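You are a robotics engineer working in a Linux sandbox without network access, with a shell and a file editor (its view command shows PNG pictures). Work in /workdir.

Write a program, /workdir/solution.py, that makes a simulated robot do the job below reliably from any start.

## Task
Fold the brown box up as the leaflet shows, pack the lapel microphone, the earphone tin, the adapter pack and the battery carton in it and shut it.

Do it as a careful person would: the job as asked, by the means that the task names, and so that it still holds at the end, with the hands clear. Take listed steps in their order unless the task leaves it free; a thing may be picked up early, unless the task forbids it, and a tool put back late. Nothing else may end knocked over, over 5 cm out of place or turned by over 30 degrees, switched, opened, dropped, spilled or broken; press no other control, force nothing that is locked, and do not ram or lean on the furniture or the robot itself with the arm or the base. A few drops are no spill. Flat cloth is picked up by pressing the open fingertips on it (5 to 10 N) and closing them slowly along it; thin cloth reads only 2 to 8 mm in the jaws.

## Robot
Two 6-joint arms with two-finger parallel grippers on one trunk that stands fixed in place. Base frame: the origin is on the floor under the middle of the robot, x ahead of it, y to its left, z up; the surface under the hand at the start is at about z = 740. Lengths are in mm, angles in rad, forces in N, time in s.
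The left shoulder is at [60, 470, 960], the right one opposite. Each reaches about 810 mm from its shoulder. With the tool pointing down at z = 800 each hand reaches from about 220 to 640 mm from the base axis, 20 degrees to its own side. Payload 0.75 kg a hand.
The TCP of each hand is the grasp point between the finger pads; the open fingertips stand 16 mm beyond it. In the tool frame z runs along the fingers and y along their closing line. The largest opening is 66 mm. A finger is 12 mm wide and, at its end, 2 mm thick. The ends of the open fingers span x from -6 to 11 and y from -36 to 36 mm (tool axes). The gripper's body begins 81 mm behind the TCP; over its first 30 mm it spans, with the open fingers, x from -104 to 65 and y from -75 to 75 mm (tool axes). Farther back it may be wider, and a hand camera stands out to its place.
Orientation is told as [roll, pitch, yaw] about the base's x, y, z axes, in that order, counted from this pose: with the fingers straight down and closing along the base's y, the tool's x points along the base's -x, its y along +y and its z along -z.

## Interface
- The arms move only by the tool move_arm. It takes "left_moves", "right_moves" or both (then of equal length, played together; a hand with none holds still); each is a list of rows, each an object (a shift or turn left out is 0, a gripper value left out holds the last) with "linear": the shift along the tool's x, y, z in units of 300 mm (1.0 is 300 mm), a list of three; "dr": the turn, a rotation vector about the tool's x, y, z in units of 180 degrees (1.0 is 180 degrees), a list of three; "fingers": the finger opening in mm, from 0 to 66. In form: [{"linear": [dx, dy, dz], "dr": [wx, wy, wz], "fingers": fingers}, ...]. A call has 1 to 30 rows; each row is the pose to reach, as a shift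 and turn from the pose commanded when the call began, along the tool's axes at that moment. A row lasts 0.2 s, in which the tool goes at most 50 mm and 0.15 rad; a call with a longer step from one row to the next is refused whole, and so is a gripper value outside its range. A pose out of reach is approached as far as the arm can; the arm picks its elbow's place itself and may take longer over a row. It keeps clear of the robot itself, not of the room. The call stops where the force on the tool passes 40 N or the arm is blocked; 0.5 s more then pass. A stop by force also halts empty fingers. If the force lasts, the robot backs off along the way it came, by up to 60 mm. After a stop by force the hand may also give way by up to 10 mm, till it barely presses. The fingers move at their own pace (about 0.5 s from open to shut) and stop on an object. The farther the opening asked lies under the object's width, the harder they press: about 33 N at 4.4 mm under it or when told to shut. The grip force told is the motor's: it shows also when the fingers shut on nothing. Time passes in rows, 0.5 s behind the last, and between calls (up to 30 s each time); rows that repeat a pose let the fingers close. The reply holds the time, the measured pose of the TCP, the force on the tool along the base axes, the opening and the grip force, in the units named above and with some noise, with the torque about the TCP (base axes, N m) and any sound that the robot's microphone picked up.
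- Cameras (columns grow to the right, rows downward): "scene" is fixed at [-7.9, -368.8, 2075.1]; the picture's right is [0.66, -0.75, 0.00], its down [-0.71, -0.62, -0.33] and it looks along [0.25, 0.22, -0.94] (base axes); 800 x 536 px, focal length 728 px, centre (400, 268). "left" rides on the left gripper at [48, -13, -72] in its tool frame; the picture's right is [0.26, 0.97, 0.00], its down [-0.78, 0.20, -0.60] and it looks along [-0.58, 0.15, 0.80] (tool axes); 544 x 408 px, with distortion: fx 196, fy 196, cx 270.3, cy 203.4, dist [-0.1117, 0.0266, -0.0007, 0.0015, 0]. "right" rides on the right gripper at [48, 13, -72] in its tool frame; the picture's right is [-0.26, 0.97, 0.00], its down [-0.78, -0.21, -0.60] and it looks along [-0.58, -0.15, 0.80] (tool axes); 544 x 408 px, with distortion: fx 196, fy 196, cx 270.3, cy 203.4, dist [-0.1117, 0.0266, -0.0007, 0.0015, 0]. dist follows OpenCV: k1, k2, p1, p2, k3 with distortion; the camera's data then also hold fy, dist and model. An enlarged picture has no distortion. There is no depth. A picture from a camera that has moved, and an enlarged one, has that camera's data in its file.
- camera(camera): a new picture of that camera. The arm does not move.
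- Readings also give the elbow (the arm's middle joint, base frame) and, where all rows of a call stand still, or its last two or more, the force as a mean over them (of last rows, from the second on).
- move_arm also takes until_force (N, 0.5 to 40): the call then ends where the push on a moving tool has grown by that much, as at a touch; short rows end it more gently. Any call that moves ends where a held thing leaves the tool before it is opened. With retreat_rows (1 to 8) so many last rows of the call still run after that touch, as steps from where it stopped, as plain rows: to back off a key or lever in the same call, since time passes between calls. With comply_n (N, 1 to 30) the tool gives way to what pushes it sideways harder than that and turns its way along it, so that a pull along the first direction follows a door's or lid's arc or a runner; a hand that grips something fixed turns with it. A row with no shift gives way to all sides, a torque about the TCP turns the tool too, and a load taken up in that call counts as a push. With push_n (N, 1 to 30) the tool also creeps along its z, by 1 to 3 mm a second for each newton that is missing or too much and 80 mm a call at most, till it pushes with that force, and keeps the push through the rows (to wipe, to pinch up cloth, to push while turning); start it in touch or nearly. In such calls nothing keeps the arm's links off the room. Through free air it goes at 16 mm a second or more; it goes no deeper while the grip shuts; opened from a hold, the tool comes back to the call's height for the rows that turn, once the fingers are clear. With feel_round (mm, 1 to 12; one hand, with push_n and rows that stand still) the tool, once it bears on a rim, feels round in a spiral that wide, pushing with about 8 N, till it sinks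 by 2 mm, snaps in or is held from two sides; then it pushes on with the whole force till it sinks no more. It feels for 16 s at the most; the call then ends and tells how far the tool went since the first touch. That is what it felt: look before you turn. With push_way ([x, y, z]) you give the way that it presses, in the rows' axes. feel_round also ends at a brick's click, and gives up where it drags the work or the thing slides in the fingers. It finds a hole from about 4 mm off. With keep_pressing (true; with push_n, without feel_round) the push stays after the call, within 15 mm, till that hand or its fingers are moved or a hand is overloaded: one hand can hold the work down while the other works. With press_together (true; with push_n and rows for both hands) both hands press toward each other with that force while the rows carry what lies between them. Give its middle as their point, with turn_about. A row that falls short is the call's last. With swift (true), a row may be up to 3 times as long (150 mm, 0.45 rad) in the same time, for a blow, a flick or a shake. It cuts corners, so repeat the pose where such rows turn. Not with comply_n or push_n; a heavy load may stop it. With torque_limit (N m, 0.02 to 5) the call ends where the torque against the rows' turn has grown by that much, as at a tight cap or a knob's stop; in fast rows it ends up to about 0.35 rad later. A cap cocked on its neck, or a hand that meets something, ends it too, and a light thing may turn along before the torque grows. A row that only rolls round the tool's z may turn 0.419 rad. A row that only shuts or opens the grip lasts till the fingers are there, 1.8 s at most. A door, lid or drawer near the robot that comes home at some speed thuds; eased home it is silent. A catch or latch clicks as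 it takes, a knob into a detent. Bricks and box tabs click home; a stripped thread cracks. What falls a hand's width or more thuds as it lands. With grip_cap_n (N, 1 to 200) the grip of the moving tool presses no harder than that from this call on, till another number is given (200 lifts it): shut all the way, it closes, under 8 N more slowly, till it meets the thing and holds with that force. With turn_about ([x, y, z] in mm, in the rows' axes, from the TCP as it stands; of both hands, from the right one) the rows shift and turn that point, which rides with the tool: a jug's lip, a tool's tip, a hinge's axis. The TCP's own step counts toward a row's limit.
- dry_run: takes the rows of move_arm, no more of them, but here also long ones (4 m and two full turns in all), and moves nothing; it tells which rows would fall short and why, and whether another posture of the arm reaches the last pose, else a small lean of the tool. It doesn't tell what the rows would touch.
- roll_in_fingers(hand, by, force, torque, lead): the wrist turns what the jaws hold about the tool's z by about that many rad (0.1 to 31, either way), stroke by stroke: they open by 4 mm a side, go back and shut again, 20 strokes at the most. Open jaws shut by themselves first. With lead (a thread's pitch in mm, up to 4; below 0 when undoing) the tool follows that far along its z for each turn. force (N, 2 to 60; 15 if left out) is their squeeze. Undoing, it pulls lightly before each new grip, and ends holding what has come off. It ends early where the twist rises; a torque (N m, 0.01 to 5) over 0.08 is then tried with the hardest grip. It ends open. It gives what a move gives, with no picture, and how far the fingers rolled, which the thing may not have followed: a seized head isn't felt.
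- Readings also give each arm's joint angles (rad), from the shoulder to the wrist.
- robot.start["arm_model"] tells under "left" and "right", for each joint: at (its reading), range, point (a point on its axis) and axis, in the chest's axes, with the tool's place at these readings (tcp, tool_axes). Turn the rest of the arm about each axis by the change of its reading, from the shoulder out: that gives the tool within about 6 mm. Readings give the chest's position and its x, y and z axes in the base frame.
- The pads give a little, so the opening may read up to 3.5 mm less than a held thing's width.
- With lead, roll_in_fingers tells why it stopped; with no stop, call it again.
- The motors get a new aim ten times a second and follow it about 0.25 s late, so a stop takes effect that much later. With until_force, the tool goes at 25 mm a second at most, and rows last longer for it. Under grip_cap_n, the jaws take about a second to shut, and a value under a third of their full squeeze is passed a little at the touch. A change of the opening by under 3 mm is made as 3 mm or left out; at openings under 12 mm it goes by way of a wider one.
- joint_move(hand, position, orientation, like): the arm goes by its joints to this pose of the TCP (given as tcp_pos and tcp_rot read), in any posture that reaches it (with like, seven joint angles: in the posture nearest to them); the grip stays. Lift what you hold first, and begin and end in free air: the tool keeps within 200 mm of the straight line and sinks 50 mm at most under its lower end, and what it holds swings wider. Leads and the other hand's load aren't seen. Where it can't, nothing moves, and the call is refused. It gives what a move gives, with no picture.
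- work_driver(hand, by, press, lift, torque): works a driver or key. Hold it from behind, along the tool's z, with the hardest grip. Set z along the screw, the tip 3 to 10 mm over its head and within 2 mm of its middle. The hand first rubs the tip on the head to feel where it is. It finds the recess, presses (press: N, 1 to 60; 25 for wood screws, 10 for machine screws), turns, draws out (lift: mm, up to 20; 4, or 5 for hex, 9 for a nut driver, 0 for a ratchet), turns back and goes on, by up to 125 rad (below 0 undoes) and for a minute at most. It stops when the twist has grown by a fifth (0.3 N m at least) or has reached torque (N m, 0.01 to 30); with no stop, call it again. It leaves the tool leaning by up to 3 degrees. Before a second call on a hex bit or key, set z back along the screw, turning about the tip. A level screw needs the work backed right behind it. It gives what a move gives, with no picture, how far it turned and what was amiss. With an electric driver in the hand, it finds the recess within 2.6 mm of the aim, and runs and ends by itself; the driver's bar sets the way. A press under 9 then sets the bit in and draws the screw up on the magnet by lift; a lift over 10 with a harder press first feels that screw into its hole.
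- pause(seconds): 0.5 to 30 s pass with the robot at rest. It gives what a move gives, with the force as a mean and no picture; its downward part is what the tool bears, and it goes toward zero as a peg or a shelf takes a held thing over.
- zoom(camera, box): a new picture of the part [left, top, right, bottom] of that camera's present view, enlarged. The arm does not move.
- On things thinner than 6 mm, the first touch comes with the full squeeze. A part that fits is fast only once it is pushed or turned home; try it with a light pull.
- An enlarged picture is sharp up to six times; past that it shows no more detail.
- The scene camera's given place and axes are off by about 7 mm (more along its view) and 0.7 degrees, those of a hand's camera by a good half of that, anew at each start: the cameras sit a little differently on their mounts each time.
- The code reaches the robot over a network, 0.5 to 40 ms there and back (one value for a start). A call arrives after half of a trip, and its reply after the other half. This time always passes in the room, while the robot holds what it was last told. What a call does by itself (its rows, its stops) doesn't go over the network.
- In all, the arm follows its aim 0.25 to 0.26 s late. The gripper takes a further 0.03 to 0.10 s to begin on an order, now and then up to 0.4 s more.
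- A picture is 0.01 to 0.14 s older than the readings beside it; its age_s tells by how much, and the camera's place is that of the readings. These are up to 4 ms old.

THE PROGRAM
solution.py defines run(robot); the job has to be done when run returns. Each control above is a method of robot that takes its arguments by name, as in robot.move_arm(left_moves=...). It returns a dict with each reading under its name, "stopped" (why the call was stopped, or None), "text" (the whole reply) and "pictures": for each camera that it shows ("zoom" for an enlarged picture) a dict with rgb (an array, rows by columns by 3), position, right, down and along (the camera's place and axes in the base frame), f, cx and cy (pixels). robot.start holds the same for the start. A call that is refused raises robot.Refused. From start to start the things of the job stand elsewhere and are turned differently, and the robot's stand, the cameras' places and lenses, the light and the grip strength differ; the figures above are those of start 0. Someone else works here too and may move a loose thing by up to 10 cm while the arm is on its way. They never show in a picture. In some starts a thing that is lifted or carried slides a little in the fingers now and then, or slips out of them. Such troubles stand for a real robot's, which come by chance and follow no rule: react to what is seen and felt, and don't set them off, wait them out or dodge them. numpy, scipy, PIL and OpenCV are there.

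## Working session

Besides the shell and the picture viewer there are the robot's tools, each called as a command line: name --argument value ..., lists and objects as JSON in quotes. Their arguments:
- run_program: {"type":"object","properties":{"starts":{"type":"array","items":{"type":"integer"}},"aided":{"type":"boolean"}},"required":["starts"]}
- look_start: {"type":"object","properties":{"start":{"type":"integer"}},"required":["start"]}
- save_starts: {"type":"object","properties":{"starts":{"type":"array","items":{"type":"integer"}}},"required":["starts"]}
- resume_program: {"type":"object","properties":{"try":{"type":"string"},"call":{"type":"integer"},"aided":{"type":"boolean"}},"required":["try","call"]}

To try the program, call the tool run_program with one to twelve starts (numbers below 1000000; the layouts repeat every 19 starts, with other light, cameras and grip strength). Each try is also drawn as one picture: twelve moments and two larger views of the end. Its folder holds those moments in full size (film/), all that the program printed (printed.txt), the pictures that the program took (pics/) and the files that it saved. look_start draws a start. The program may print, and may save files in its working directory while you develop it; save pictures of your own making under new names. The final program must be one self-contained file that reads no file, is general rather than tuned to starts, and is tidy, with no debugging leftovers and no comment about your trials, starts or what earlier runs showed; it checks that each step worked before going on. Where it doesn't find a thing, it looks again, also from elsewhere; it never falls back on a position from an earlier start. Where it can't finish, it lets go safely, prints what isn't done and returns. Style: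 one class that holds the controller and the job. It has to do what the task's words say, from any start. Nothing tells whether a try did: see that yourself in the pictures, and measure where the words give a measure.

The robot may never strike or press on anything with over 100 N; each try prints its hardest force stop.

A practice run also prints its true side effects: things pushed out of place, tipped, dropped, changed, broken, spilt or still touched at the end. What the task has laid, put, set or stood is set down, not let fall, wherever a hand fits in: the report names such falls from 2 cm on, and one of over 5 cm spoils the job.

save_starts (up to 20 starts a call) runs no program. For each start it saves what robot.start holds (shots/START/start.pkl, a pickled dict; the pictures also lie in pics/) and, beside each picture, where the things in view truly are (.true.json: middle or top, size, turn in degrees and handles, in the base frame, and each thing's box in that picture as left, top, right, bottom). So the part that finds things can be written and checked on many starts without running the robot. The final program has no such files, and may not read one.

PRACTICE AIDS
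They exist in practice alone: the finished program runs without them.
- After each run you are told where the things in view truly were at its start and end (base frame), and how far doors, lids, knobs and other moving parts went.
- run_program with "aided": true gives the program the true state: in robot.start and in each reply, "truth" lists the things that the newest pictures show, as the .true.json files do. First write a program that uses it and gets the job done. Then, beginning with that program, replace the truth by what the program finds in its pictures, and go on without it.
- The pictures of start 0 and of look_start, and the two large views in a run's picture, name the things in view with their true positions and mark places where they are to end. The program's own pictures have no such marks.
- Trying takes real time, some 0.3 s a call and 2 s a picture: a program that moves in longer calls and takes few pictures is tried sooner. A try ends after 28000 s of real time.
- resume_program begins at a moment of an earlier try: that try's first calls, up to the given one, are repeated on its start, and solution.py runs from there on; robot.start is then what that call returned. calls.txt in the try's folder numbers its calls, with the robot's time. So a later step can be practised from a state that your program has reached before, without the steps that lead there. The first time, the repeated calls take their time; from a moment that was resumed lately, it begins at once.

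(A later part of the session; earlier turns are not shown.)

```bash
cd /workdir && cat src/d_fold.py
```

```text
    # -------- holding the blank

    def crease(self, panel, along=0.0):
        """A crease's frame in the room, as the panel it hangs on stands now."""
        return self.box @ folded(self.angle)[PANELS[panel][0]] @ crease_of(panel) @ shift([0, along, 0])

    def room(self, tip):
        """How far a hand's body is from the table, the robot's stand and the leaflet, which leans back."""
        x, y, z = carry(tip, HAND).T
        foot, slope = self.leaflet
        return min((z - TABLE).min(), np.maximum(x - STAND[0], z - STAND[1]).min(), (foot + slope * y + 0.55 * (z - TABLE) - x).min())

    def easiest(self, hand, plan, choices):
        """The first choice for which the arm goes comfortably and clear through all the plan's poses."""
        margins = []
        for choice in choices:
            poses = plan(choice)
            margins.append(min(min(ease(hand, T), self.room(T) - 10) for T in poses) - 25 * winds_round(hand, poses))
            if margins[-1] >= 0:
                break
        print("  easiest", hand, choices[int(np.argmax(margins))], np.round(max(margins), 1))
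        return choices[int(np.argmax(margins))]

    def on_card(self, x, y, lean, heading, roll=0, z=CARD):
        """Pose with the lowest corner of the shut fingertips at a place of the box frame."""
        R = aim(lean, heading, heading + roll)
        return self.box @ pose(R, [x, y, z]) @ shift([HALF_TIP, 2, 0] * np.clip(10 * R[2], -1, 1))

    def press(self, force, **tips):
        """Sets shut fingertips down on the card and presses it on the table."""
        self.swing(fingers={h: 0 for h in tips}, **{h: shift([0, 0, 110]) @ T for h, T in tips.items()})
        self.check_box()
        self.glide(**{h: shift([0, 0, 10]) @ T for h, T in tips.items()})
        self.glide(speed=25, **tips)
        self.lean_on(**{h: [0, 0, -force] for h in tips})
        self.check_box()

    def hold(self, hand, x, y, lean, heading, roll=0, force=12):
        """One hand holds the box down while the other works."""
        def plan(style):
            return [shift([0, 0, z]) @ self.on_card(x, y, *style, roll) for z in (0, 110)]

        styles = [(lean + more, heading - turn * np.sign(heading)) for more in (0, 2, 4, 6) for turn in (0, 8)]
        self.press(force, **{hand: plan(self.easiest(hand, plan, styles))[0]})
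        self.holder = hand

    def lift_off(self, *hands):
        self.holder = None
        self.lean_on(**{h: [0, 0, 0] for h in hands})
        self.glide(**{h: shift([0, 0, 110]) @ self.target(h) for h in hands})

    def let_go(self, *hands):
        """Lifts hands off the box, once the others are out of the way, and parks them."""
        for other in set(HANDS) - set(hands):
            self.park(other)
        self.lift_off(*hands)
        self.park()

    def park(self, *hands):
        self.swing(**{h: PARKED[h] for h in hands or HANDS})

    def slide(self, goal, weight):
        """Slides the box to a pose with one hand on its lid and one on its floor, each pressing with
        `weight` N. It goes in short steps, as a fingertip that falls behind wedges itself on the table."""
        motion, tips = goal @ inv(self.box), {}
        for hand, x, y, heading, roll in [("left", 0, 250, -120, 0), ("right", -30, -10, 75, 180)]:
            def plan(lean):
                return [shift([0, 0, z]) @ M @ self.on_card(x, y, lean, heading, roll) for M in (np.eye(4), motion) for z in (0, 110)]

            tips[hand] = plan(self.easiest(hand, plan, range(12, 40, 3)))[0]
        self.press(weight, **tips)
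        tips = {h: shift((self.tip(h) - T)[:3, 3] * [1, 1, 0]) @ T for h, T in tips.items()}
        ways = {h: (motion @ T - T)[:3, 3] for h, T in tips.items()}
        self.lean_on(**{h: weight * (0.6 * way / (np.linalg.norm(way) + 2) - [0, 0, 1]) for h, way in ways.items()})
        for f in np.linspace(0, 1, int(max(map(np.linalg.norm, ways.values())) / 12) + 2)[1:]:
            self.glide(speed=40, **{h: blend(self.box, goal, f) @ inv(self.box) @ T for h, T in tips.items()})
            self.note("left", f"slid {self.push['left'].round()}"), self.note("right", f"slid {self.push['right'].round()}")
            for _ in range(1 if f < 1 else 3):
                if max(np.linalg.norm((self.tip(h) - self.target(h))[:2, 3]) for h in HANDS) > 3:
                    self.lean_on(**{h: [*self.firmer(h, weight + 8, [1, 1, 0])[:2], -weight] for h in HANDS})
        self.box = goal
        self.let_go(*HANDS)

    # -------- folding

    def jaws(self, frame, side, tilt, skew):
        """Tool axes with the jaws across a crease: `side` (1 or -1) says which finger is the outer
        one, `tilt` leans the fingers toward the free edge and `skew` along the crease (degrees)."""
        upright = np.column_stack([[0, side, 0], [side, 0, 0], [0, 0, -1]])
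        return frame[:3, :3] @ ry(-np.radians(tilt)) @ rx(np.radians(skew)) @ upright

    def finger_at(self, frame, side, tilt, skew, out, up, offset):
        """Pose with the lower corner of a fingertip, `offset` mm outward of the jaws' middle, at a
        place across a crease."""
        R = self.jaws(frame, side, tilt, skew)
        return pose(R, carry(frame, [out, 0, up])) @ shift([np.sign(R[2, 0]) * HALF_TIP * min(abs(skew) / 3, 1), -side * offset, 0])

    def astride(self, frame, side, skew, inner, outer):
        """Pose and opening with the inner and the outer fingertip at places (out, up) across a crease."""
        out, up = np.subtract(outer, inner)
        opening = np.hypot(out, up)
        return self.finger_at(frame, side, np.degrees(np.arctan2(up, out)), skew, *inner, -opening / 2), opening

    def prise(self, hand, frame, width, squeeze, upto=37, back=12.5, inward=5, clinch=0):
        """Raises a flat panel: one fingertip presses behind the crease, the other grips the panel's
        edge, and the hand rolls over the first; `clinch` is a harder squeeze for the end. Tells
        whether the edge stayed in the jaws."""
        def rolled(angle, style):
            side, first, last = style
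            a = np.radians(angle)
            edge = (width * np.cos(a), width * np.sin(a) - CARD / 2 + 0.3) if angle else (66 - back, -CARD / 2 + 0.3)
            return self.astride(frame, side, first + (last - first) * angle / upto, (-back, CARD / 2), edge)[0]

        skews = range(-40, 41, 10)
        styles = sorted(((side, a, b) for side in (1, -1) for a in skews for b in skews),
                        key=lambda k: 2 * abs(k[1]) + abs(k[1] - k[2]) + 8 * self.turned_in(hand, rolled(0, (k[0], 0, 0))))
        style = self.easiest(hand, lambda k: [shift([0, 0, 70]) @ rolled(0, k)] + [rolled(a, k) for a in np.linspace(0, upto, 6)], styles)
        start, poses = rolled(0, style), [rolled(a, style) for a in np.arange(upto, 0, -4)[::-1]]
        toward_shoulder = frame[:2, 0] @ unit(start[:2, 3] - SHOULDER[hand][:2]) > 0.3     # such a roll takes weight off the fingertip
        self.swing(fingers={hand: 66}, **{hand: shift([0, 0, 70]) @ start})
        self.glide(**{hand: shift([0, 0, 9]) @ start})
        self.glide(speed=15, **{hand: shift([0, 0, 3]) @ start})
        self.settle(hand)
        self.glide(speed=15, **{hand: start})
        self.lean_on(**{hand: [0, 0, -12]})
        self.grip(hand, width - 14, squeeze)
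        self.lean_on(**{hand: [0, 0, -16] - inward * frame[:3, 0]})
        self.note(hand, f"shut {self.reply[hand + '_wrist_force']}", frame)
        self.glide(speed=30, push={hand: [self.push[hand] - [0, 0, 6 * toward_shoulder]] * (len(poses) - 1) + [self.push[hand]]}, **{hand: poses})
        self.note(hand, f"rolled {self.reply[hand + '_wrist_force']}", frame)
        if clinch:
            self.grip(hand, width - 14, clinch)
            self.note(hand, "clinched", frame)
        self.wait(7)
        opening = self.reply[hand + "_gripper_width"]
        self.send({hand: [self.wanted[hand]] * 2}, {hand: min(opening + 7, 66)}, {hand: [[0, 0, -5], [0, 0, 0]]})
        self.note(hand, "open", frame)
        self.glide(**{hand: shift([0, 0, 80]) @ self.target(hand)})
        self.grip(hand, 66)
        return opening > width - 12

    def turned_in(self, hand, tip):
        """How much a hand's small camera faces away from its own shoulder, from -1 to 1."""
        return tip[:3, 0] @ unit(tip[:3, 3] - SHOULDER[hand])

    def standing(self, panel, angles):
        """A panel's frame in the room (as its crease's, but turned with it) if some folds were at these angles."""
        return self.box @ folded({**self.angle, **angles})[panel] @ crease_of(panel)

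    def behind(self, panel, angles, R, finger, out, along):
        """Where the tip of a finger (1 or -1) is when it lies `out` and `along` from a panel's
        crease and the finger touches the panel's outside; R holds the tool's axes."""
        frame = self.standing(panel, angles)
        points = (FINGER * [1, finger, 1]) @ R.T @ frame[:3, :3] + [out, along, 0]
        corners = carry(inv(crease_of(panel)), [(x, y, 0) for x, y in PANELS[panel][3]])
        over = (points[:, 0] <= corners[:, 0].max()) & (points[:, 1] >= corners[:, 1].min()) & (points[:, 1] <= corners[:, 1].max())
        return carry(frame, [out, along, -CARD / 2 - points[over, 2].max(initial=0)])

    def wait(self, seconds):
        self.take(self.robot.pause(seconds=seconds))

    def under(self, crease, panel, angles, R, finger, overlap):
        """Where the tip of a finger (1 or -1) is when it touches a raised panel from outside,
        `overlap` mm from the free edge; R holds the tool's axes."""
        root, _, edge = face = carry(inv(crease) @ self.standing(panel, angles), [[f * width_of(panel), 0, -CARD / 2] for f in (0, 0.5, 1)])
        points = (FINGER * [1, finger, 1]) @ R.T @ crease[:3, :3]
        low = max(edge[2] - overlap * (1 if edge[0] > root[0] else unit(edge - root)[2]), 1.0)
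        up = low - points[:, 2].min()
        points = points[up + points[:, 2] < max(edge[2], low) + 1.5]
        return carry(crease, [(np.interp(up + points[:, 2], face[:, 2], face[:, 0]) - points[:, 0]).max(), 0, up])

    def hook(self, hand, crease, panel, stages, styles, seconds, force=11):
        """Gets the outer fingertip under a raised panel's edge, takes the panel through stages of
        fold angles, holds it at the last and lets it come back."""
        gap = carry(inv(crease) @ self.standing(panel, stages[0]), [width_of(panel), 0, -CARD / 2])[2]

        def hooked(stage, style):
            side, first, skew = style
            R = self.jaws(crease, side, np.interp(sum(stage.values()), [30, 90], [first, -15]), skew)
            overlap = np.interp(sum(stage.values()), [30, 65], [min(gap - 1, 16), 16])
            return pose(R, self.under(crease, panel, stage, R, side, overlap)) @ shift([0, -33 * side, 0])

        def path(style):
            poses = [hooked(stage, style) for stage in stages]
            beside = shift(9 * crease[:3, 0]) @ poses[0]
            bite = [shift(-d * crease[:3, 0]) @ T for d, T in zip((2, 2.5, 2), poses)]
            return [shift([0, 0, 80]) @ beside, beside] + bite + poses[3:]

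        above, beside, *poses = path(self.easiest(hand, path, styles))
        self.swing(fingers={hand: 66}, **{hand: above})
        self.glide(**{hand: shift([0, 0, 5]) @ beside})
        self.glide(speed=15, **{hand: beside})
        self.settle(hand, tries=2)
        self.note(hand, "beside", crease)
        self.frame = crease
        self.follow(hand, poses)
        self.insist(hand, force, 2.0, 5)
        self.wait(seconds)
        self.note(hand, "held", crease)
        back = [T for T, stage in zip(poses, stages) if sum(stage.values()) > 0.45 * sum(stages[-1].values())][::-1]
        self.glide(speed=60, push={hand: [0, 0, 0]}, **{hand: back + [shift(8 * crease[:3, 0]) @ back[-1]]})
        self.note(hand, "back", crease)
        self.glide(**{hand: shift([0, 0, 80]) @ self.target(hand)})

    def fold_over(self, panel, along, upto, styles):
        """Takes a raised panel so far over that it comes back to the angle wanted."""
        start = self.angle[panel] if self.angle[panel] > 36 else 13.0
        stages = [{panel: a} for a in (start, start + 10, *np.arange(upto, start + 18, -16)[::-1])]
        self.hook("left", self.crease(panel, along), panel, stages, styles, 8, 22)
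        self.angle[panel] = sprung_back(upto)

    def fold_ear(self, end, which, upto=146):
        """Sweeps an ear in with the outer fingertip, then takes it on with the inner one and
        squeezes it toward its side."""
        panel, side, hand = f"{end} {which} ear", end + " side", "right" if which == "front" else "left"
        wall, start, outer = self.standing(side, {}), self.angle[panel], ENDS[end] * -MIRROR[hand]
        up = np.sign(self.crease(panel)[2, 1])
        outward, away = self.crease(side)[:3, 0], self.crease(panel)[:3, 0]

        def sweeping(angle, style):
            """Low at first and rising, or the side would lean in and the ear dig into the card under it."""
            R = self.jaws(self.crease(side), outer, *style)
            height = max(-15, 44 * np.sin(np.radians(style[0])) - 16) + np.interp(angle, [0, 50], [0, 9])
            return pose(R, self.behind(panel, {panel: angle}, R, outer, 42, up * height)) @ shift([0, -22 * outer, 0])

        def squeezing(angle, style):
            """The hand's pose and opening."""
            R = self.jaws(self.crease(side), outer, *style)
            inner = self.behind(panel, {panel: angle}, R, -outer, 40, -7 * up)
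            to_wall = (inner - self.behind(side, {}, R, outer, 22, 0)) @ wall[:3, 2] / -(outer * R[:, 1] @ wall[:3, 2])
            opening = np.clip(to_wall + np.interp(angle, [100, 125], [14, 0]), 0, 66)
            return pose(R, inner) @ shift([0, outer * opening / 2, 0]), opening

        styles = [(tilt, -outer * skew) for tilt in (0, 6, 12, 18, 24, 30) for skew in (28, 34, 40)]
        first = self.easiest(hand, lambda k: [shift([0, 0, 70] + 16 * outward) @ sweeping(start, k), sweeping(45, k), sweeping(100, k)], styles)
        second = self.easiest(hand, lambda k: [squeezing(a, k)[0] for a in (35, 90, upto)], styles)
        beside = shift(16 * outward) @ sweeping(start, first)
        self.swing(fingers={hand: 44}, **{hand: shift([0, 0, 70]) @ beside})
        self.glide(**{hand: beside})
        self.settle(hand)
        self.note(hand, "behind")
        self.glide(speed=40, **{hand: [sweeping(a, first) for a in np.linspace(start, 50, 7)]})
        self.note(hand, "50")
        self.glide(speed=40, **{hand: [sweeping(a, first) for a in np.linspace(60, 100, 5)]})
        self.note(hand, "swept")
        self.check_box()
        again, opening = squeezing(35, second)
        self.glide(**{hand: [shift(35 * away) @ sweeping(60, first)]})
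        self.glide(fingers={hand: opening}, **{hand: [shift(25 * away) @ again, again]})
        self.note(hand, "again")
        poses, openings = zip(*[squeezing(a, second) for a in np.linspace(40, upto, 12)])
        self.glide(speed=40, fingers={hand: openings}, **{hand: list(poses)})
        self.note(hand, f"squeezed {openings[-1]:.1f}")
        self.wait(10)
        self.note(hand, "held")
        poses, openings = zip(*[squeezing(a, second) for a in np.linspace(upto - 12, 65, 6)])
        self.glide(speed=60, fingers={hand: openings}, **{hand: list(poses)})
        self.note(hand, "back")
        self.glide(**{hand: shift([0, 0, 70]) @ self.target(hand)})
        self.angle[panel] = 86.0

    def either_way(self, hand, frame, skews):
        """Ways to set the jaws across a crease, first those with the small camera toward the shoulder."""
        sides = sorted((1, -1), key=lambda side: self.turned_in(hand, pose(self.jaws(frame, side, 0, 0), frame[:3, 3])))
        return [(side, skew) for skew in skews for side in sides]

    def feel_table(self, hand):
        """Lets the fingertips sink on the table just under them. Gives how much higher than their aim they stay."""
        self.lean_on(**{hand: [0, 0, -10]})
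        self.note(hand, "table", self.frame)
        return self.tip(hand)[2, 3] - self.target(hand)[2, 3]

    def raise_front_wall(self):
        """Takes the front wall up against the ears by its raised edge, then pushes on close above
        the wall top, so that the crease under that gives and not the one over it."""
        hand, crease, flat = "right", self.crease("front wall", -40), self.angle["front wall"] < 12
        rest = np.array([0, 1, 5] if flat else [self.angle[p] for p in FRONT])
        rising = [] if flat else [(rest, 24)]
        rising += [([a, rest[1] + b, rest[2] + b], out) for a, b, out in
                   [(10, 4, 35), (22, 6, 31), (42, 6, 24), (66, 6, 20), (90, 6, 18)] if a > rest[0] + 1]
        bending = [((90, top, 22), out) for top, out in [(20, 18), (40, 17), (60, 15), (80, 12)]]

        def pushing(stage, out, style):
            side, tilt, skew = style
            R = self.jaws(crease, side, tilt, skew)
            return pose(R, self.behind("inner wall", dict(zip(FRONT, stage)), R, side, out, -40)) @ shift([0, -33 * side, 0])

        styles = [(side, tilt, skew) for tilt in (-40, -34) for side, skew in self.either_way(hand, crease, (0, 10, -10, 20))]
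        style = self.easiest(hand, lambda k: [pushing(*stage, k) for stage in rising + bending], styles)
        poses = [pushing(*stage, style) for stage in rising + bending]
        beside = self.finger_at(crease, *style, 113, 4, 33) if flat else shift(24 * crease[:3, 0]) @ poses[0]
        self.swing(fingers={hand: 66}, **{hand: shift([0, 0, 60]) @ beside})
        self.glide(**{hand: shift([0, 0, 5]) @ beside})
        self.glide(speed=15, **{hand: beside})
        self.frame = crease
        if flat:
            beside = shift([0, 0, self.feel_table(hand) + 2]) @ beside
            self.glide(speed=15, push={hand: [0, 0, 0]}, **{hand: [shift([0, 0, 4]) @ beside, beside]})
            self.settle(hand, tries=3)
            self.note(hand, "beside", crease)
            self.follow(hand, [shift([0, 0, z] - inward * crease[:3, 0]) @ beside for inward, z in ((7, 0), (14, 0), (16, 5), (23, 10))])
        self.follow(hand, poses[:len(rising)])
        for T in poses[len(rising):]:
            self.follow(hand, [T], limit=22)
            self.insist(hand, 22, 4.0)
        self.wait(6)
        self.note(hand, "held", crease)
        self.glide(speed=60, push={hand: [0, 0, 0]}, **{hand: [shift([0, 0, 15] + 15 * crease[:3, 0]) @ poses[-1], shift([0, 0, 25] + 70 * crease[:3, 0]) @ poses[-1]]})
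        self.note(hand, "back", crease)
        self.angle.update(zip(FRONT, (51, 43, 13)))

    def roll_front_wall(self):
        """One fingertip rolls the inner wall over the ears while the other backs the front wall.
        An inner wall that is curled already has to clear the ears first."""
        hand, crease = "right", self.crease("front wall", -50)

        def outside(panel, angles, out):
            return carry(inv(crease) @ self.standing(panel, angles), [out, 0, -CARD / 2])[::2]

        def rolling(front, top, inner, style):
            """The hand's pose and opening. With no angle for the inner wall it keeps off that."""
            side, skew = style
            R, angles = self.jaws(crease, side, -38, skew), dict(zip(FRONT, (front, top, inner or 0)))
            if inner is None:
                return pose(R, self.behind("front wall", angles, R, side, 32, -50)) @ shift([0, -side * 33, 0]), 66
            if top + inner < 90 or front <= 70:
                return pose(R, self.behind("inner wall", angles, R, -side, 33, -50)) @ shift([0, side * 25, 0]), 50
            return self.astride(crease, side, skew, outside("inner wall", angles, np.interp(top + inner, [90, 180], [35, 31])),
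                                outside("front wall", angles, np.interp(top + inner, [90, 180], [30, 18])))

        rest = np.array([self.angle[p] for p in FRONT])
        if rest[0] > 78:
            stages = [(90, 90, 40)]
        elif rest[1:].sum() > 88:
            stages = [(a, 0, None) for a in (48, 60, 70, 80, 89)] + [(89, 60, 45), (89, 65, 55), (89, 78, 62), (89, 88, 75)]
        else:
            stages = [rest] + [np.maximum(rest, stage) for stage in ROLL if sum(stage) > rest.sum() + 8]
        style = self.easiest(hand, lambda k: [rolling(*stage, k)[0] for stage in stages], self.either_way(hand, crease, (10, 5, 0, 15, -10, 20, -20)))
        poses, openings = zip(*[rolling(*stage, style) for stage in stages])
        aside = crease[:3, 0] * (0.65 if rest[0] > 78 else 1)
        self.swing(fingers={hand: openings[0]}, **{hand: shift(32 * aside + [0, 0, 45]) @ poses[0]})
        self.glide(**{hand: shift(12 * aside) @ poses[0]})
        self.note(hand, "before", crease)
        self.frame = crease
        self.follow(hand, poses, openings)
        self.seat_tabs(hand, crease, style[0])

    def seat_tabs(self, hand, crease, side):
        """The jaws squeeze the rolled wall just above the floor, where alone its tabs don't jam on
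        their way to the slots; the inner finger then draws them down."""
        low, openings = zip(*[self.astride(crease, side, 18, (-w, 4), (1.4, 4)) for w in (27, 20, 14, 8)])
        self.glide(speed=30, fingers={hand: 28}, push={hand: [0, 0, 0]}, **{hand: shift([0, 0, 18]) @ low[0]})
        for _ in range(3):
            self.follow(hand, low[:1], openings[:1])
            self.insist(hand, 11, 1.5)
            self.follow(hand, low[1:], openings[1:])
            self.grip(hand, 0)
            self.note(hand, "shut", crease)
            for lift in (4, 8, 11):
                if self.reply[hand + "_gripper_width"] > 9.5:
                    self.glide(speed=15, **{hand: shift([0, 0, lift]) @ low[-1]})
                    self.note(hand, f"up {lift}", crease)
            for tilt in (0, 6, 12):
                if "click" not in self.sounds:
                    self.glide(speed=15, **{hand: shift([0, 0, -2]) @ self.finger_at(crease, side, tilt, 18, -3.3, 4, 0)})
                    self.note(hand, f"down {tilt}", crease)
            self.wait(3)
            self.note(hand, "held", crease)
            self.glide(speed=40, fingers={hand: 28}, push={hand: [0, 0, 0]}, **{hand: shift([0, 0, 4]) @ low[1]})
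            self.note(hand, "open", crease)
            if "click" in self.sounds:
                break
        self.angle.update({p: LOCKED[p] for p in FRONT})
        self.glide(fingers={hand: 44}, **{hand: shift([0, 0, 90]) @ low[1]})
```

```bash
cd /workdir && ./outs.sh 10 b 2>&1 | sed -n '/start171/,$p' | head -80; cat src/f_job.py
```

```text
== runs/081_start171
    cal rms 0.8 f box [401.81 -12.08 740.  ] 15.97
  prise_side_near_14 69 -> 432 86 -0.3 {near side: 16} TRUE {xy: [-3.0, -2.0]}
      check 155 6 0.0
      check 188 5 0.0
  fold_side_far 182 -> 427 83 6.1 {far side: 92, far front ear: -38, far back ear: -38} TRUE {near back ear: -34, far back ear: -27, far front ear: -31, xy: [-1.0, -10.0]}
      check 218 11 1.0
    Backing off: the box has moved
  slide 216 -> 427 83 6.1  TRUE {near back ear: -34, near side: 92, far back ear: -27, far front ear: -31, xy: [-1.0, -10.0]}
      check 231 11 1.1
    Backing off: the box has moved
  slide 229 -> 427 85 6.2  TRUE {near back ear: -34, far back ear: -27, far front ear: -31, xy: [-0.0, -8.0]}
      check 245 9 0.8
    Backing off: the box has moved
  slide 242 -> 426 86 6.2  TRUE {near back ear: -34, far back ear: -27, far front ear: -31, xy: [-1.0, -7.0]}
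      check 259 7 1.1
      check 263 9 0.7
    Backing off: the box has moved
  slide 256 -> 429 90 6.2  TRUE {near back ear: -34, far back ear: -27, far front ear: -31, xy: [-0.0, -6.0]}
      check 277 7 0.9
      check 281 10 0.4
    Backing off: the box has moved
  slide 274 -> 430 93 6.4  TRUE {near back ear: -34, far back ear: -27, far front ear: -31, xy: [-1.0, -6.0]}
      check 295 7 0.8
      check 299 11 0.8
    Backing off: the box has moved
  turn_ear_in_near_front 310 -> 432 126 7.5 {near front ear: 86} TRUE {near back ear: -34, near side: 90, far back ear: -27, far front ear: -31, xy: [-0.0, 21.0]}
      check 338 20 1.1
    Backing off: the box has moved
  slide 336 -> 432 126 7.5  TRUE {near back ear: -34, near side: 90, far back ear: -27, far front ear: -31, xy: [-0.0, 21.0]}
      check 350 20 1.1
    Backing off: the box has moved
  slide 348 -> 432 129 7.5  TRUE {near back ear: -34, near side: 90, far back ear: -27, far front ear: -31, xy: [0.0, 24.0]}
      check 362 23 1.4
    Backing off: the box has moved
  slide 360 -> 433 123 7.9  TRUE {near back ear: -34, near side: 90, far back ear: -27, far front ear: -31, xy: [-0.0, 18.0]}
      check 374 18 0.9
    Backing off: the box has moved
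  slide 372 -> 433 124 7.9  TRUE {near back ear: -34, near side: 90, far back ear: -27, far front ear: -31, xy: [-0.0, 19.0]}
      check 386 18 0.8
    Backing off: the box has moved
  slide 384 -> 433 122 7.9  TRUE {near back ear: -34, near side: 90, far back ear: -27, far side: 92, far front ear: -31, xy: [-0.0, 17.0]}
      check 398 16 1.1
    Backing off: the box has moved
  slide 396 -> 433 121 7.9  TRUE {near back ear: -34, near side: 90, far back ear: -27, far side: 92, far front ear: -31, xy: [-1.0, 16.0]}
    [turn_ear_in_far_front] STOP 419 stopped in row 1 (right hand): the force on the too
  turn_ear_in_far_front 408 -> 542 189 20.1  TRUE {near back ear: -34, near side: 90, far back ear: -19, far side: 77, far front ear: -20, xy: [114.0, 64.0]}
   -> 542 242 20.1  TRUE {near back ear: -34, near side: 90, far back ear: -19, far side: 77, far front ear: -20, xy: [123.0, 116.0]}
   -> 546 242 20.1  TRUE {near back ear: -34, near side: 90, far back ear: -19, far side: 77, far front ear: -20, xy: [127.0, 115.0]}
    easiest right 39 -37.4
    Backing off: the right hand cant reach [521. 226. 856.]
  slide 430 -> 545 238 20.1  TRUE {near back ear: -34, near side: 90, far back ear: -19, far side: 77, far front ear: -20, xy: [125.0, 111.0]}
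    easiest right 39 -37.3
    Backing off: the right hand cant reach [520. 222. 856.]
  slide 439 -> 530 234 20.1  TRUE {near back ear: -34, near side: 90, far back ear: -19, far side: 77, far front ear: -20, xy: [110.0, 110.0]}
    easiest right 39 -37.2
    Backing off: the right hand cant reach [505. 218. 856.]
  slide 448 -> 530 250 21.5  TRUE {near back ear: -34, near side: 90, far back ear: -19, far side: 77, far front ear: -20, xy: [113.0, 126.0]}
    easiest right 39 -37.4
    Backing off: the right hand cant reach [506. 234. 856.]
  slide 457 -> 512 250 21.3  TRUE {near back ear: -34, near side: 90, far back ear: -19, far side: 77, far front ear: -20, xy: [95.0, 129.0]}
    easiest right 39 -37.2
    Backing off: the right hand cant reach [487. 234. 856.]
  slide 466 -> 512 266 21.3  TRUE {near back ear: -34, near side: 90, far back ear: -19, far side: 77, far front ear: -20, xy: [97.0, 145.0]}
    easiest right 39 -37.4
    Backing off: the right hand cant reach [487. 250. 856.]
  slide 475 -> 496 282 21.3  TRUE {near back ear: -34, near side: 90, far back ear: -19, far side: 77, far front ear: -20, xy: [84.0, 164.0]}
    FAILED 484 line 1884, in job
        stages[0][0]()
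        ~~~~~~~~~~~~^^
      File "solution.py", line 1836, in fold_tray
        self.until(lambda: angle[ear] > 75, partial(self.turn_ear_in, end, which), "folding the " + ear)
        ~~~~~~~~~~^^^^^^^^^^^^^^^^^^^^^^^^^^^^^^^^^^^^^^^^^^^^^^^^^^^^^^^^^^^^^^^^^^^^^^^^^^^^^^^^^^^^^^
      File "solution.py", line 1759, in until
        self.attempt(step, *outcomes)
        ~~~~~~~~~~~~^^^^^^^^^^^^^^^^^
      File "solution.py", line 1749, in attempt
        self.bring_to(self.place)
        ~~~~~~~~~~~~~^^^^^^^^^^^^
      File "solution.py", line 1776, in bring_to

    # -------- the steps

    def prise_front(self, squeeze):
        self.hold("left", -10, 48, 35, -82)
        held = self.prise("right", self.crease("wall top"), 52.8, squeeze + 2, upto=32, back=7, inward=0, clinch=24)
        self.angle["inner wall"] = 14.0 * held
        self.let_go("left")
        return held

    def prise_side(self, end, squeeze):
        panel = end + " side"
        self.hold("right", 0, -115, 35, 82)
        held = self.prise("left", self.crease(panel, 66 * ENDS[end]), width_of(panel), squeeze)
        self.angle[panel] = 15.0 * held
        self.let_go("right")
        return held

    def fold_side(self, end):
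        s = ENDS[end]
        self.hold("right", 0, -48, 35, 82, force=16)
        self.fold_over(end + " side", 66 * s, 157 + s, [(s, tilt, -s * skew) for tilt in (-24, -18, -12, -6, 0) for skew in (10, 20, 30, 40)])
        self.angle.update({f"{end} front ear": -38.0, f"{end} back ear": -38.0})
        self.let_go("right")

    def turn_ear_in(self, end, which):
        holder, s = ("left", 1) if which == "front" else ("right", -1)
        self.hold(holder, 0, 48 * s, 35, -82 * s)
        self.fold_ear(end, which)
        self.let_go(holder)

    def fold_front(self, move):
        self.hold("left", -10, 48, 35, -82, force=16)
        move()
        self.let_go("left")

    def hold_tray(self):
        self.hold("right", -20, -10, 32, 85, 180, force=14)

    def raise_back_wall(self):
        self.hold_tray()
        poses = self.push_lid(12)
        self.note("left", "up")
        self.wait(6)
        self.note("left", "held")
        self.glide(left=poses[:1:-1] + [poses[2] @ shift([0, 0, -110])])
        self.angle["back wall"] = 39.0
        self.let_go("right")

    def fold_wing(self, end):
        """It takes two holds: the one that reaches a flat wing would meet the lid before the wing is far enough over."""
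        panel, s = end + " wing", ENDS[end]
        self.hold_tray()
        if self.angle[panel] < 58:
            self.twist(panel, 30, 54 * s, 120, (78 * s, 82 * s, 86 * s))
        else:
            self.twist(panel, 31, 57 * s, 157 if self.angle[panel] < 75 else 162, (66 * s, 70 * s, 62 * s))
        self.let_go("right")

    def fold_flap(self):
        self.hold_tray()
        self.twist("flap", 20, 0, 100, (10, 5, 15, 20, 70))
        self.let_go("right")

    # -------- doing a step till it has worked

    def guarded(self, step):
        """Gives what a step gives or, if something upsets it, backs off and gives None."""
        try:
            return step()
        except Upset as why:
            print(f"Backing off: {why}")
            self.back_off()
            return None

    def attempt(self, step, *outcomes):
        """One go at a step, with the box at its place, and a look at what came of it. Gives what the step gives."""
        if self.angle["lid"] < 60 and self.astray(22, 6):
            self.bring_to(self.place)
        self.step_note(step)
        result = self.guarded(step)
        self.see(*outcomes)
        return result

    def until(self, done, step, what, *outcomes, tries=4):
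        for _ in range(tries):
            if done():
                return
            self.attempt(step, *outcomes)
        if not done():
            raise GiveUp(f"{what} didn't work")

    def astray(self, mm, degrees):
        return np.greater(apart(self.box, self.place), (mm, np.radians(degrees))).any()

    def bring_to(self, place):
        """Brings the box to a place. Sliding the blank, it aims the turn beyond that by what the fingertips may slip."""
        self.place = place
        for weight, beyond in ((9, 0.25), (11, 0.4), (13, 0.6), (14, 0.8), (14, 1), (14, 1)):
            if self.astray(12, 3.5):
                self.step_note(self.tow if self.locked else self.slide)
                aimed = place @ pose(rz(-beyond * yaw_of(self.box)), 0)
                self.guarded(partial(self.tow, place) if self.locked else partial(self.slide, aimed, weight))
                self.see()
        if self.astray(35, 10):
            raise GiveUp("the box won't slide to where both hands reach it")

    def prise_up(self, panel, prise):
        """Raises a flat panel a little, squeezing harder whenever its edge has slipped out of the jaws."""
        for squeeze in (14, 16, 18):
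            if self.angle[panel] > 20 or self.attempt(partial(prise, squeeze)):
                return

    def fold_up(self, panel, least, fold, prise):
        """Folds a panel till it rests at an angle, prising it anew where the finger didn't get under it."""
        for _ in range(4):
            self.attempt(fold)
            if self.angle[panel] > least:
                return
            if self.angle[panel] < 25:
                prise()
        if self.angle[panel] < least - 6:
            raise GiveUp(f"the {panel} won't stay folded")

    def back_off(self):
        """Lets go of whatever the jaws have, lifts the hands, the holding one last, and parks them.
        A finger that is caught is drawn back along itself."""
        caught = []
        for hand in sorted(HANDS, key=lambda h: h == self.holder):
            if hand == self.holder:
                self.holder = None
            opening = self.reply[hand + "_gripper_width"]
            for opening, back in ((min(opening + 12, 66) * (opening > 1), 0), (opening, 50), (66, 50), (0, 50)):
                try:
                    self.send({hand: [self.wanted[hand]] * 3}, {hand: opening}, {hand: [0, 0, 0]})
                    out = self.target(hand) @ shift([0, 0, -back])
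                    self.glide(speed=60, **{hand: [out, self.within_reach(hand, shift([0, 0, max(TABLE + 130 - out[2, 3], 0)]) @ out)]})
                    self.park(hand)
                    self.grip(hand, 66)
                    break
                except Upset:
                    continue
            else:
                caught.append(hand)
        if caught:
            raise GiveUp(f"the {caught[0]} hand is caught")

    # -------- the job

    def middle_of_strip(self):
        """The x at which the hands have room for the box between the table's edge and the leaflet."""
        foot, slope = self.leaflet
        return max(min(430, foot + 160 * slope - 185), self.table_edge[0] + 80)

    def fold_tray(self):
        self.bring_to(shift([self.middle_of_strip(), 90, TABLE]))
        angle = self.angle
        prises = {end: partial(self.prise_up, end + " side", partial(self.prise_side, end)) for end in ENDS}
        for prise in prises.values():
            prise()
        for end, prise in prises.items():
            self.fold_up(end + " side", 87, partial(self.fold_side, end), prise)
        for which in ("front", "back"):
            for end in ENDS:
                ear = f"{end} {which} ear"
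                self.until(lambda: angle[ear] > 75, partial(self.turn_ear_in, end, which), "folding the " + ear)
        prise = partial(self.prise_up, "inner wall", self.prise_front)
        prise()
        self.fold_up("front wall", 40, partial(self.fold_front, self.raise_front_wall), prise)
        self.until(lambda: angle["front wall"] > 82 and "click" in self.sounds, partial(self.fold_front, self.roll_front_wall),
                   "locking the front wall", dict(zip(FRONT, (56, 55, 25))))
        angle.update(LOCKED)
        self.seen, self.locked = dict(angle), tuple(LOCKED)

    def fold_back_wall(self):
        self.bring_to(shift([self.middle_of_strip(), -55, TABLE]))
        self.until(lambda: self.angle["back wall"] > 12, self.tip_tray, "lifting the lid")
        self.until(lambda: self.angle["back wall"] + self.angle["lid"] > 30, self.raise_back_wall, "raising the back wall",
                   {"back wall": 24.0, "lid": 24.0})

    def fold_rims(self):
        for end in ("far", "near"):
            wing, fold = end + " wing", partial(self.fold_wing, end)
            self.until(lambda: self.angle[wing] > 80, fold, "folding the " + wing, tries=6)
            if self.angle[wing] < 87:
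                self.attempt(fold)
        self.until(lambda: self.angle["flap"] > 48, self.fold_flap, "folding the flap")

    def pack(self):
        def packed(name):
            self.find(name)
            return name in self.set_down and self.inside(name)

        for _ in range(2):
            for name in GOODS:
                self.until(partial(packed, name), partial(self.fetch, name), "packing the " + name, tries=5)

    def shut_lid(self):
        self.until(lambda: self.angle["lid"] > 85 and self.angle["back wall"] > 82, self.shut, "shutting the lid",
                   {"back wall": 50.0, "lid": 44.0, "flap": 68.0})

    def survey(self):
        if not any(self.guarded(lambda: self.find_blank() and self.calibrate()) for _ in range(3)):
            raise GiveUp("the flat blank can't be made out")
        self.see()

    def job(self):
        """Does the stages in turn. If one can't be done, lets go and says what is left."""
        stages = [(self.survey, "finding the blank"), (self.fold_tray, "folding the sides, the ears and the front wall"),
                  (self.fold_back_wall, "raising the back wall"), (self.fold_rims, "folding the lid's wings and flap"),
                  (self.pack, "packing the goods"), (self.shut_lid, "shutting the lid")]
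        try:
            while stages:
                stages[0][0]()
                stages.pop(0)
            print("The box is folded, packed and shut.")
        except Exception as why:
            self.fail_note()
            print(f"Stopped: {why}. Not done: {'; '.join(what for _, what in stages)}.")
            try:
                self.back_off()
            except (GiveUp, self.robot.Refused) as trouble:
                print(f"Couldn't get clear: {trouble}.")
```

```bash
cd /workdir && cat src/c_core.py
```

```text
# ---------------------------------------------------------------- the controller and the job

JOINT_STIFFNESS = np.array([90.0, 250.0, 230.0, 45.0, 140.0, 15.0]) * 1000      # N mm a rad
JOINT_ERROR = np.radians([1.2, 0.4, 0.5, 2.0, 1.5, 1.2])
MOUNT_ERROR = np.array([3.0, 3.0, 6.0, 2.5, 2.5, 2.5])
FRONT = ("front wall", "wall top", "inner wall")
LOCKED = {"front wall": 89.5, "wall top": 80.0, "inner wall": 99.0, "near side": 90.0, "far side": 90.0,
          "near front ear": 89.5, "far front ear": 89.5}
ROLL = [(62, 55, 16), (72, 66, 18), (78, 78, 20), (82, 90, 30), (84, 90, 45), (86, 90, 60), (88, 90, 75)]
PARKED = {hand: pose(aim(0, 0, 0), [300, -520 * MIRROR[hand], 1000]) for hand in HANDS}


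class GiveUp(Exception):
    """A step that can't be done."""


class Upset(Exception):
    """Something is not as the step under way took it to be."""


class BoxPacker:
    def __init__(self, robot):
        self.robot = robot
        self.reply = robot.start
        self.scene = robot.start["pictures"]["scene"]
        self.scene_camera = camera_pose(self.scene)
        self.command = {h: self.read_pose(h) for h in HANDS}
        self.wanted = {h: self.read_joints(h) for h in HANDS}
        self.trim = {h: np.zeros(3) for h in HANDS}
        self.way = {h: np.zeros(6) for h in HANDS}
        self.push = {h: np.zeros(3) for h in HANDS}
        self.zero = {h: np.zeros(6) for h in HANDS}
        self.mount = {h: inv(self.read_pose(h)) @ camera_pose(robot.start["pictures"][h]) for h in HANDS}
        self.told_mount = dict(self.mount)
        self.holder = None
        self.carrying = False
        self.sounds = ""
        self.box = None
        self.table_edge = self.leaflet = None
        self.goods = {}
        self.first_seen = {}
        self.set_down = set()
        self.angle = dict.fromkeys(FOLDS, 0.0)
        self.seen = dict(self.angle)
        self.locked = ()
        self.place = None

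    # -------- readings

    def take(self, reply):
        self.reply = reply
        self.sounds += str(reply.get("heard", ""))

    def read_pose(self, hand):
        roll, pitch, yaw = self.reply[hand + "_tcp_rot"]
        return pose(rz(yaw) @ ry(pitch) @ rx(roll) @ DOWN, self.reply[hand + "_tcp_pos"])

    def read_joints(self, hand):
        told = np.delete(self.reply[hand + "_joint angles"], 2)
        finer = inverse(hand, self.read_pose(hand))
        return finer if finer is not None and abs(finer - told).max() < 0.01 else told

    def tip(self, hand):
        """Where the fingertips truly are."""
        return forward(hand, self.read_joints(hand) + self.zero[hand]) @ TIP

    def target(self, hand):
        """Where the fingertips were last sent."""
        return forward(hand, self.wanted[hand] + self.zero[hand]) @ TIP

    def joints_for(self, hand, tip):
        q = inverse(hand, tip @ inv(TIP))
        if q is None or (q - self.zero[hand] < JOINT_LOW).any() or (q - self.zero[hand] > JOINT_HIGH).any():
            raise Upset(f"the {hand} hand can't reach {tip[:3, 3].round()}")
        return q - self.zero[hand]

    # -------- moving

    def send(self, joints, fingers=None, push=None, **options):
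        """Plays lists of joint angles. Each joint is led by its lag and by what it
        takes for the fingertips to push with the force given. Openings and forces are given for
        each row or once for all; a force given once is taken up evenly."""
        count = max(len(qs) for qs in joints.values())
        forces = {}
        for hand in joints:
            force = np.asarray((push or {}).get(hand, self.push[hand]), float)
            forces[hand] = force if force.ndim == 2 else np.linspace(self.push[hand], force, count + 1)[1:]
        if self.holder and self.holder not in joints:
            forces[self.holder] = [0, 0, self.push[self.holder][2]] - sum(forces.values()) * [1, 1, 0]
            joints = {**joints, self.holder: [self.wanted[self.holder]]}
        rows = [{} for _ in range(count)]
        for hand, qs in joints.items():
            openings = np.broadcast_to((fingers or {}).get(hand), count)
            for row, q, force, opening in zip(rows, list(qs) + [qs[-1]] * count, forces[hand], openings):
                self.way[hand] = np.clip(self.way[hand] + (q - self.wanted[hand]) / np.radians(0.1), -1, 1)
                self.wanted[hand], self.push[hand] = q, force
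                lead = lag(hand, q, self.way[hand]) + force @ jacobian(hand, q) / JOINT_STIFFNESS
                row[hand] = (shift(self.trim[hand]) @ forward(hand, q + lead), opening)
        self.play(rows, options)

    def play(self, rows, options):
        """Plays rows that give a pose and an opening for each moving hand. Card that slides out of
        the jaws stops a call as a lost load does; the rows then go on."""
        while rows:
            steps, last = [], self.command
            for i, row in enumerate(rows):
                parts = int(max(max(np.divide(apart(last[h], T), (49, 0.145))) for h, (T, _) in row.items())) + 1
                steps += [(i + (k + 1) // parts, {h: (blend(last[h], T, (k + 1) / parts), opening) for h, (T, opening) in row.items()})
                          for k in range(parts)]
                last = {h: T for h, (T, _) in row.items()}
            steps, call = steps[:20], {h + "_moves": [] for h in rows[0]}
            for _, row in steps:
                for hand, (T, opening) in row.items():
                    step = inv(self.command[hand]) @ T
                    call[hand + "_moves"].append({"linear": (step[:3, 3] / 300).tolist(), "dr": (rotvec(step[:3, :3]) / np.pi).tolist(),
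                                                  **({} if opening is None else {"fingers": float(opening)})})
            self.take(self.robot.move_arm(**call, **options))
            stop = self.reply["stopped"] or ("out of reach" if "out of reach" in self.reply["text"] else "")
            if not stop:
                self.command = {**self.command, **{h: T for h, (T, _) in steps[-1][1].items()}}
                rows = rows[steps[-1][0]:]
                continue
            self.stop_note()
            self.command = {h: self.read_pose(h) for h in HANDS}
            if "left the tool" in stop and not self.carrying:
                rows = rows[steps[int(re.search(r"row (\d+)", stop).group(1)) - 1][0]:] or rows[-1:]
                continue
            for hand in set(HANDS) - {self.holder}:
                self.wanted[hand] = self.read_joints(hand)
                self.push[hand], self.trim[hand], self.way[hand] = np.zeros(3), np.zeros(3), np.zeros(6)
            raise Upset(stop)

    def swing(self, fingers=None, **tips):
        """Takes hands to poses by the shortest turn of their joints."""
        ends = {h: self.joints_for(h, T) for h, T in tips.items()}
        self.trim.update({h: np.zeros(3) for h in tips})
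        count = max(int(max(abs(q - self.wanted[h]) / [0.07, 0.07, 0.09, 0.13, 0.13, 0.14])) + 1 for h, q in ends.items())
        self.send({h: np.linspace(self.wanted[h], q, count + 1)[1:] for h, q in ends.items()}, fingers)

    def glide(self, speed=100.0, fingers=None, push=None, **paths):
        """Takes hands through poses along straight lines, at `speed` mm a second. Openings and
        forces may be given for each pose."""
        paths = {h: [self.target(h)] + (p if isinstance(p, list) else [p]) for h, p in paths.items()}
        joints, along = {h: [] for h in paths}, []
        for i in range(len(next(iter(paths.values()))) - 1):
            gaps = [apart(p[i], p[i + 1]) for p in paths.values()]
            count = int(max(max(mm, 120 * rad) for mm, rad in gaps) / (0.2 * speed)) + 1
            along += [i + (k + 1) / count for k in range(count)]
            for h, p in paths.items():
                joints[h] += [self.joints_for(h, blend(p[i], p[i + 1], (k + 1) / count)) for k in range(count)]
        fingers = {h: spread([w[0], *w], along) if np.ndim(w) else w for h, w in (fingers or {}).items()}
        push = {h: spread([self.push[h], *f], along) if np.ndim(f) == 2 else f for h, f in (push or {}).items()}
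        self.send(joints, fingers, push)

    def lean_on(self, **forces):
        """Changes the force (N, base axes) with which hands push where they are."""
        self.send({h: [self.wanted[h]] * 3 for h in forces}, push=forces)

    def settle(self, *hands, within=0.8, tries=4):
        """Corrects the command of hands in free air till they are where they were sent."""
        for _ in range(tries):
            off = [h for h in hands if apart(self.tip(h), self.target(h))[0] > within]
            if not off:
                return
            for h in off:
                miss = (self.target(h) - self.tip(h))[:3, 3]
                turn = self.joints_for(h, shift(miss) @ self.target(h)) - self.wanted[h]
                self.way[h] = np.clip(self.way[h] + turn / np.radians(0.1), -1, 1)
                self.trim[h] = self.trim[h] + miss
            self.send({h: [self.wanted[h]] for h in off})

    def firmer(self, hand, limit, axes=1):
        """The push, up to `limit` N, that would take a hand under a load to where it was sent."""
        J, miss = jacobian(hand, self.wanted[hand]), (self.target(hand) - self.tip(hand))[:3, 3] * axes
        force = self.push[hand] + 0.9 * np.linalg.solve(J / JOINT_STIFFNESS @ J.T + 0.15 * np.eye(3), miss)
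        return force * limit / max(np.linalg.norm(force), limit)

    def follow(self, hand, poses, openings=None, limit=11.0):
        """Takes a hand through poses against a load, pushing harder where it falls behind."""
        for i, T in enumerate(poses):
            self.glide(40, openings and {hand: [openings[i]]}, {hand: self.firmer(hand, limit)}, **{hand: T})
            self.note(hand, f"f{i} {self.push[hand].round()}", self.frame)

    def insist(self, hand, limit=11.0, within=2.5, tries=3):
        """Pushes on till a hand under a load is where it was sent."""
        for _ in range(tries):
            if apart(self.tip(hand), self.target(hand))[0] > within:
                self.lean_on(**{hand: self.firmer(hand, limit)})
                self.note(hand, f"insist {self.push[hand].round()}", self.frame)

    def grip(self, hand, opening, force=200):
        """Opens or shuts the jaws; they press with `force` N at the most till the next grip."""
        self.send({hand: [self.wanted[hand]] * 3}, {hand: opening}, grip_cap_n=force)
        return self.reply[hand + "_gripper_width"]

    # -------- looking

    def look(self, hand):
        """A hand camera's picture, and the joint angles it was taken at."""
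        picture = self.robot.camera(camera=hand)["pictures"][hand]
        return picture, inverse(hand, camera_pose(picture) @ inv(self.told_mount[hand]))

    def look_down(self, points, margin):
        """The scene camera's enlarged view of some points and of `margin` mm round them."""
        px = project(self.scene, self.scene_camera, points)
        size = np.array(self.scene["rgb"].shape[1::-1])
        half = np.ptp(px, axis=0) / 2 + margin * self.scene["f"] / np.linalg.norm(points[0] - self.scene_camera[:3, 3])
        half = size * min((half / size).max(), 0.5)
        middle = np.clip((px.min(0) + px.max(0)) / 2, half, size - half)
        return self.robot.zoom(camera="scene", box=np.r_[middle - half, middle + half].tolist())["pictures"]["zoom"]

    def box_corners(self, angles=None):
        return on_slabs(slab_motions(self.box, angles or self.angle), slab_points()[0])

    def evidence(self, picture, camera):
        """What in a picture speaks for card. The table's edge and the leaflet's drawings are brown as well."""
        x, y = at_height(camera, rays_of(picture, camera, np.indices(picture["rgb"].shape[1::-1]).T + 0.5), TABLE).transpose(2, 0, 1)
        inward = x - self.table_edge[0] - self.table_edge[1] * y
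        plain = (abs(inward) > 12) & (x < self.leaflet[0] + self.leaflet[1] * y)
        arms = [shape for h in HANDS for shape in arm_shapes(h, self.read_joints(h) + self.zero[h])]
        return card_evidence(picture["rgb"], plain, inward < -12, covered(picture, camera, arms if camera is self.scene_camera else []))

    def check_box(self):
        """Makes sure that the box is still where it was last seen."""
        picture = self.look_down(self.box_corners(), 40)
        box, _ = fit_box(picture, self.scene_camera, self.evidence(picture, self.scene_camera), self.box, [self.angle], [])
        self.check_note(picture, box)
        if np.greater(apart(box, self.box), (8, 0.07)).any():
            raise Upset("the box has moved")

    def see(self, *outcomes):
        """Finds the box's pose and fold angles anew. They may be as last seen, as the step since
        then meant them to be, or as in another of its possible outcomes."""
        guesses = [dict(self.angle), self.seen] + [{**self.angle, **outcome} for outcome in outcomes]
        loose = [fold for fold in FOLDS if fold not in self.locked and any(abs(guess[fold]) > 1.5 for guess in guesses)]
        results = []
        for margin, folds in ((50, loose), (50, loose), (200, loose), (50, FOLDS), (None, FOLDS)):
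            if margin:
                picture, camera = self.look_down(np.concatenate([self.box_corners(guess) for guess in guesses]), margin), self.scene_camera
            else:
                picture, camera = self.look_from("right", carry(self.box, [0, 30, 0]), 300)
                self.park()
            evidence = self.evidence(picture, camera)
            box, angle = fit_box(picture, camera, evidence, self.box, guesses, folds)
            moved = apart(box, self.box)[0]
            results.append((misfit(picture, camera, evidence, box, angle) + (moved > 200), box, angle))
            self.see_note(picture, camera, guesses, *results[-1])
            self.box = box if moved <= 200 else self.box
            if moved < 40 and results[-1][0] < 0.04:
                break
        wrong, self.box, self.seen = min(results[::-1], key=lambda result: round(result[0] / 0.04 - 0.5))
        self.angle.update(self.seen)
        if wrong > 0.25:
            raise GiveUp("making out the box")

    def look_from(self, hand, place, distance, style=(15, 0, 0)):
        """A hand camera's picture of a place that the fingers point at, and the camera's pose."""
        self.swing(fingers={hand: 66}, **{hand: self.within_reach(hand, pose(aim(*style), place) @ shift([0, 0, -distance]))})
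        return self.look_now(hand)

    def look_now(self, hand):
        picture, q = self.look(hand)
        return picture, forward(hand, q + self.zero[hand]) @ self.mount[hand]

    def find_blank(self):
        """Looks for the flat blank with the scene camera and, unless that shows it clearly, with the hands'."""
        self.swing(fingers={h: 66 for h in HANDS}, **PARKED)
        found = [search_blank(self.robot.camera(camera="scene")["pictures"]["scene"], self.scene_camera)]
        for hand in HANDS if found[0][1] < 0.6 else ():
            found.append(search_blank(*self.look_from(hand, [430, -100 * MIRROR[hand], TABLE], 260)))
            self.park()
        self.box, match = max(found, key=lambda f: f[1])
        print("blank", self.box[:3, 3], np.degrees(yaw_of(self.box)), match)
        return match > 0.3

    def calibrate(self):
        """Looks at the flat blank with all cameras and works out where it lies, where the cameras
        truly sit and by how much each joint's reading is off. Tells whether the views agree."""
        def from_the_scene():
            coarse = inv(self.box) @ self.scene_camera
            fit = fit_rim(self.look_down(self.box_corners(), 50), coarse, 0.3)
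            print("scene fit", bool(fit))
            return inv(fit[0] if fit else coarse)

        before, views, bounds = from_the_scene(), [], {}
        spots = {"left": [(-90, 60, 110, 20, -40, -40), (-60, 170, 80, 5, -40, 35), (-40, 60, 120, 20, -80, -120),
                          (-80, 0, 70, 30, -30, -80), (-70, 230, 130, 15, -100, -60), (-110, 110, 130, 25, 0, 10)],
                 "right": [(-90, -70, 110, 20, 40, 40), (-70, -110, 80, 10, 40, -30), (-30, -90, 120, 20, 80, 120),
                           (-80, 0, 70, 35, 30, 80), (-60, -170, 130, 15, 90, 60), (-120, -60, 130, 25, 10, -10)]}
        for hand in HANDS:
            pictures = []
            for x, y, z, lean, heading, roll in spots[hand]:
                self.swing(**{hand: self.within_reach(hand, pose(aim(lean, heading, roll), carry(self.box, [x, y, z])))})
                picture, q = self.look(hand)
                pictures.append(picture)
                fit = fit_rim(picture, inv(self.box) @ forward(hand, q) @ self.told_mount[hand])
                print(hand, None if fit is None else np.sqrt(fit[1].diagonal()).max().round(1), end="; ")
                if fit is not None:
                    views.append((hand, q, fit[0], np.linalg.cholesky(np.linalg.inv(fit[1] + 0.3 * np.eye(6))).T))
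            bounds[hand] = (pictures[0], fingertip_bounds(pictures, self.told_mount[hand]))
            self.park(hand)
        after = from_the_scene()
        print("scene", np.round(apart(before, after), 3))
        if np.greater(apart(before, after), (4, 0.02)).any():
            return False

        def unpack(x):
            box = pose(rz(x[2] / 200) @ self.box[:3, :3], self.box[:3, 3] + [x[0], x[1], 0])
            zero = {h: x[3 + 12 * i:9 + 12 * i] * JOINT_ERROR for i, h in enumerate(HANDS)}
            mount = {h: self.told_mount[h] @ nudged(np.eye(4), x[9 + 12 * i:15 + 12 * i] * MOUNT_ERROR)
                     for i, h in enumerate(HANDS)}
            return box, zero, mount

        def misses(x):
            box, zero, mount = unpack(x)
            out = [x[:3] / 20, x[3:]]
            for hand, q, seen, weight in views:
                T = inv(box) @ forward(hand, q + zero[hand]) @ mount[hand]
                out.append(weight @ np.r_[T[:3, 3] - seen[:3, 3], 200 * rotvec(T[:3, :3] @ seen[:3, :3].T)])
            for hand, (picture, found) in bounds.items():
                for end, (ways, reach) in zip(FINGER_ENDS, found):
                    out.append((project(picture, mount[hand], end) @ ways.T).max(0) - reach)
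            return np.concatenate(out)

        fit = least_squares(misses, np.zeros(27), loss="soft_l1", f_scale=2.0)
        print("\ncal rms", fit.fun[27:-20].std().round(2), "fingers", fit.fun[-20:].round(1), "box", unpack(fit.x)[0][:3, 3], np.degrees(yaw_of(unpack(fit.x)[0])).round(2))
        if min(sum(view[0] == hand for view in views) for hand in HANDS) < 3 or np.median(abs(fit.fun)) > 2:
            return False
        self.box, self.zero, self.mount = unpack(fit.x)
        print({h: np.degrees(z).round(1) for h, z in self.zero.items()}, (fit.x[9:15] * MOUNT_ERROR).round(1), (fit.x[21:27] * MOUNT_ERROR).round(1), np.median(abs(fit.fun)).round(2))
        self.scene_camera = self.box @ inv(after)
        self.table_edge, self.leaflet = free_strip(self.robot.camera(camera="scene")["pictures"]["scene"], self.scene_camera, self.box)
        return True

    def within_reach(self, hand, tip):
        """The pose, leant away from the shoulder if it would else need a nearly straight arm."""
        out = tip[:3, 3] - SHOULDER[hand]
        more = rotmat(np.radians(1) * unit([out[1], -out[0], 0]))
        for _ in range(45):
            if np.linalg.norm(carry(tip, [0, 0, -WRIST_TO_TCP - TIP[2, 3]]) - SHOULDER[hand]) < 580:
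                break
            tip = pose(more @ tip[:3, :3], tip[:3, 3])
        return tip
```

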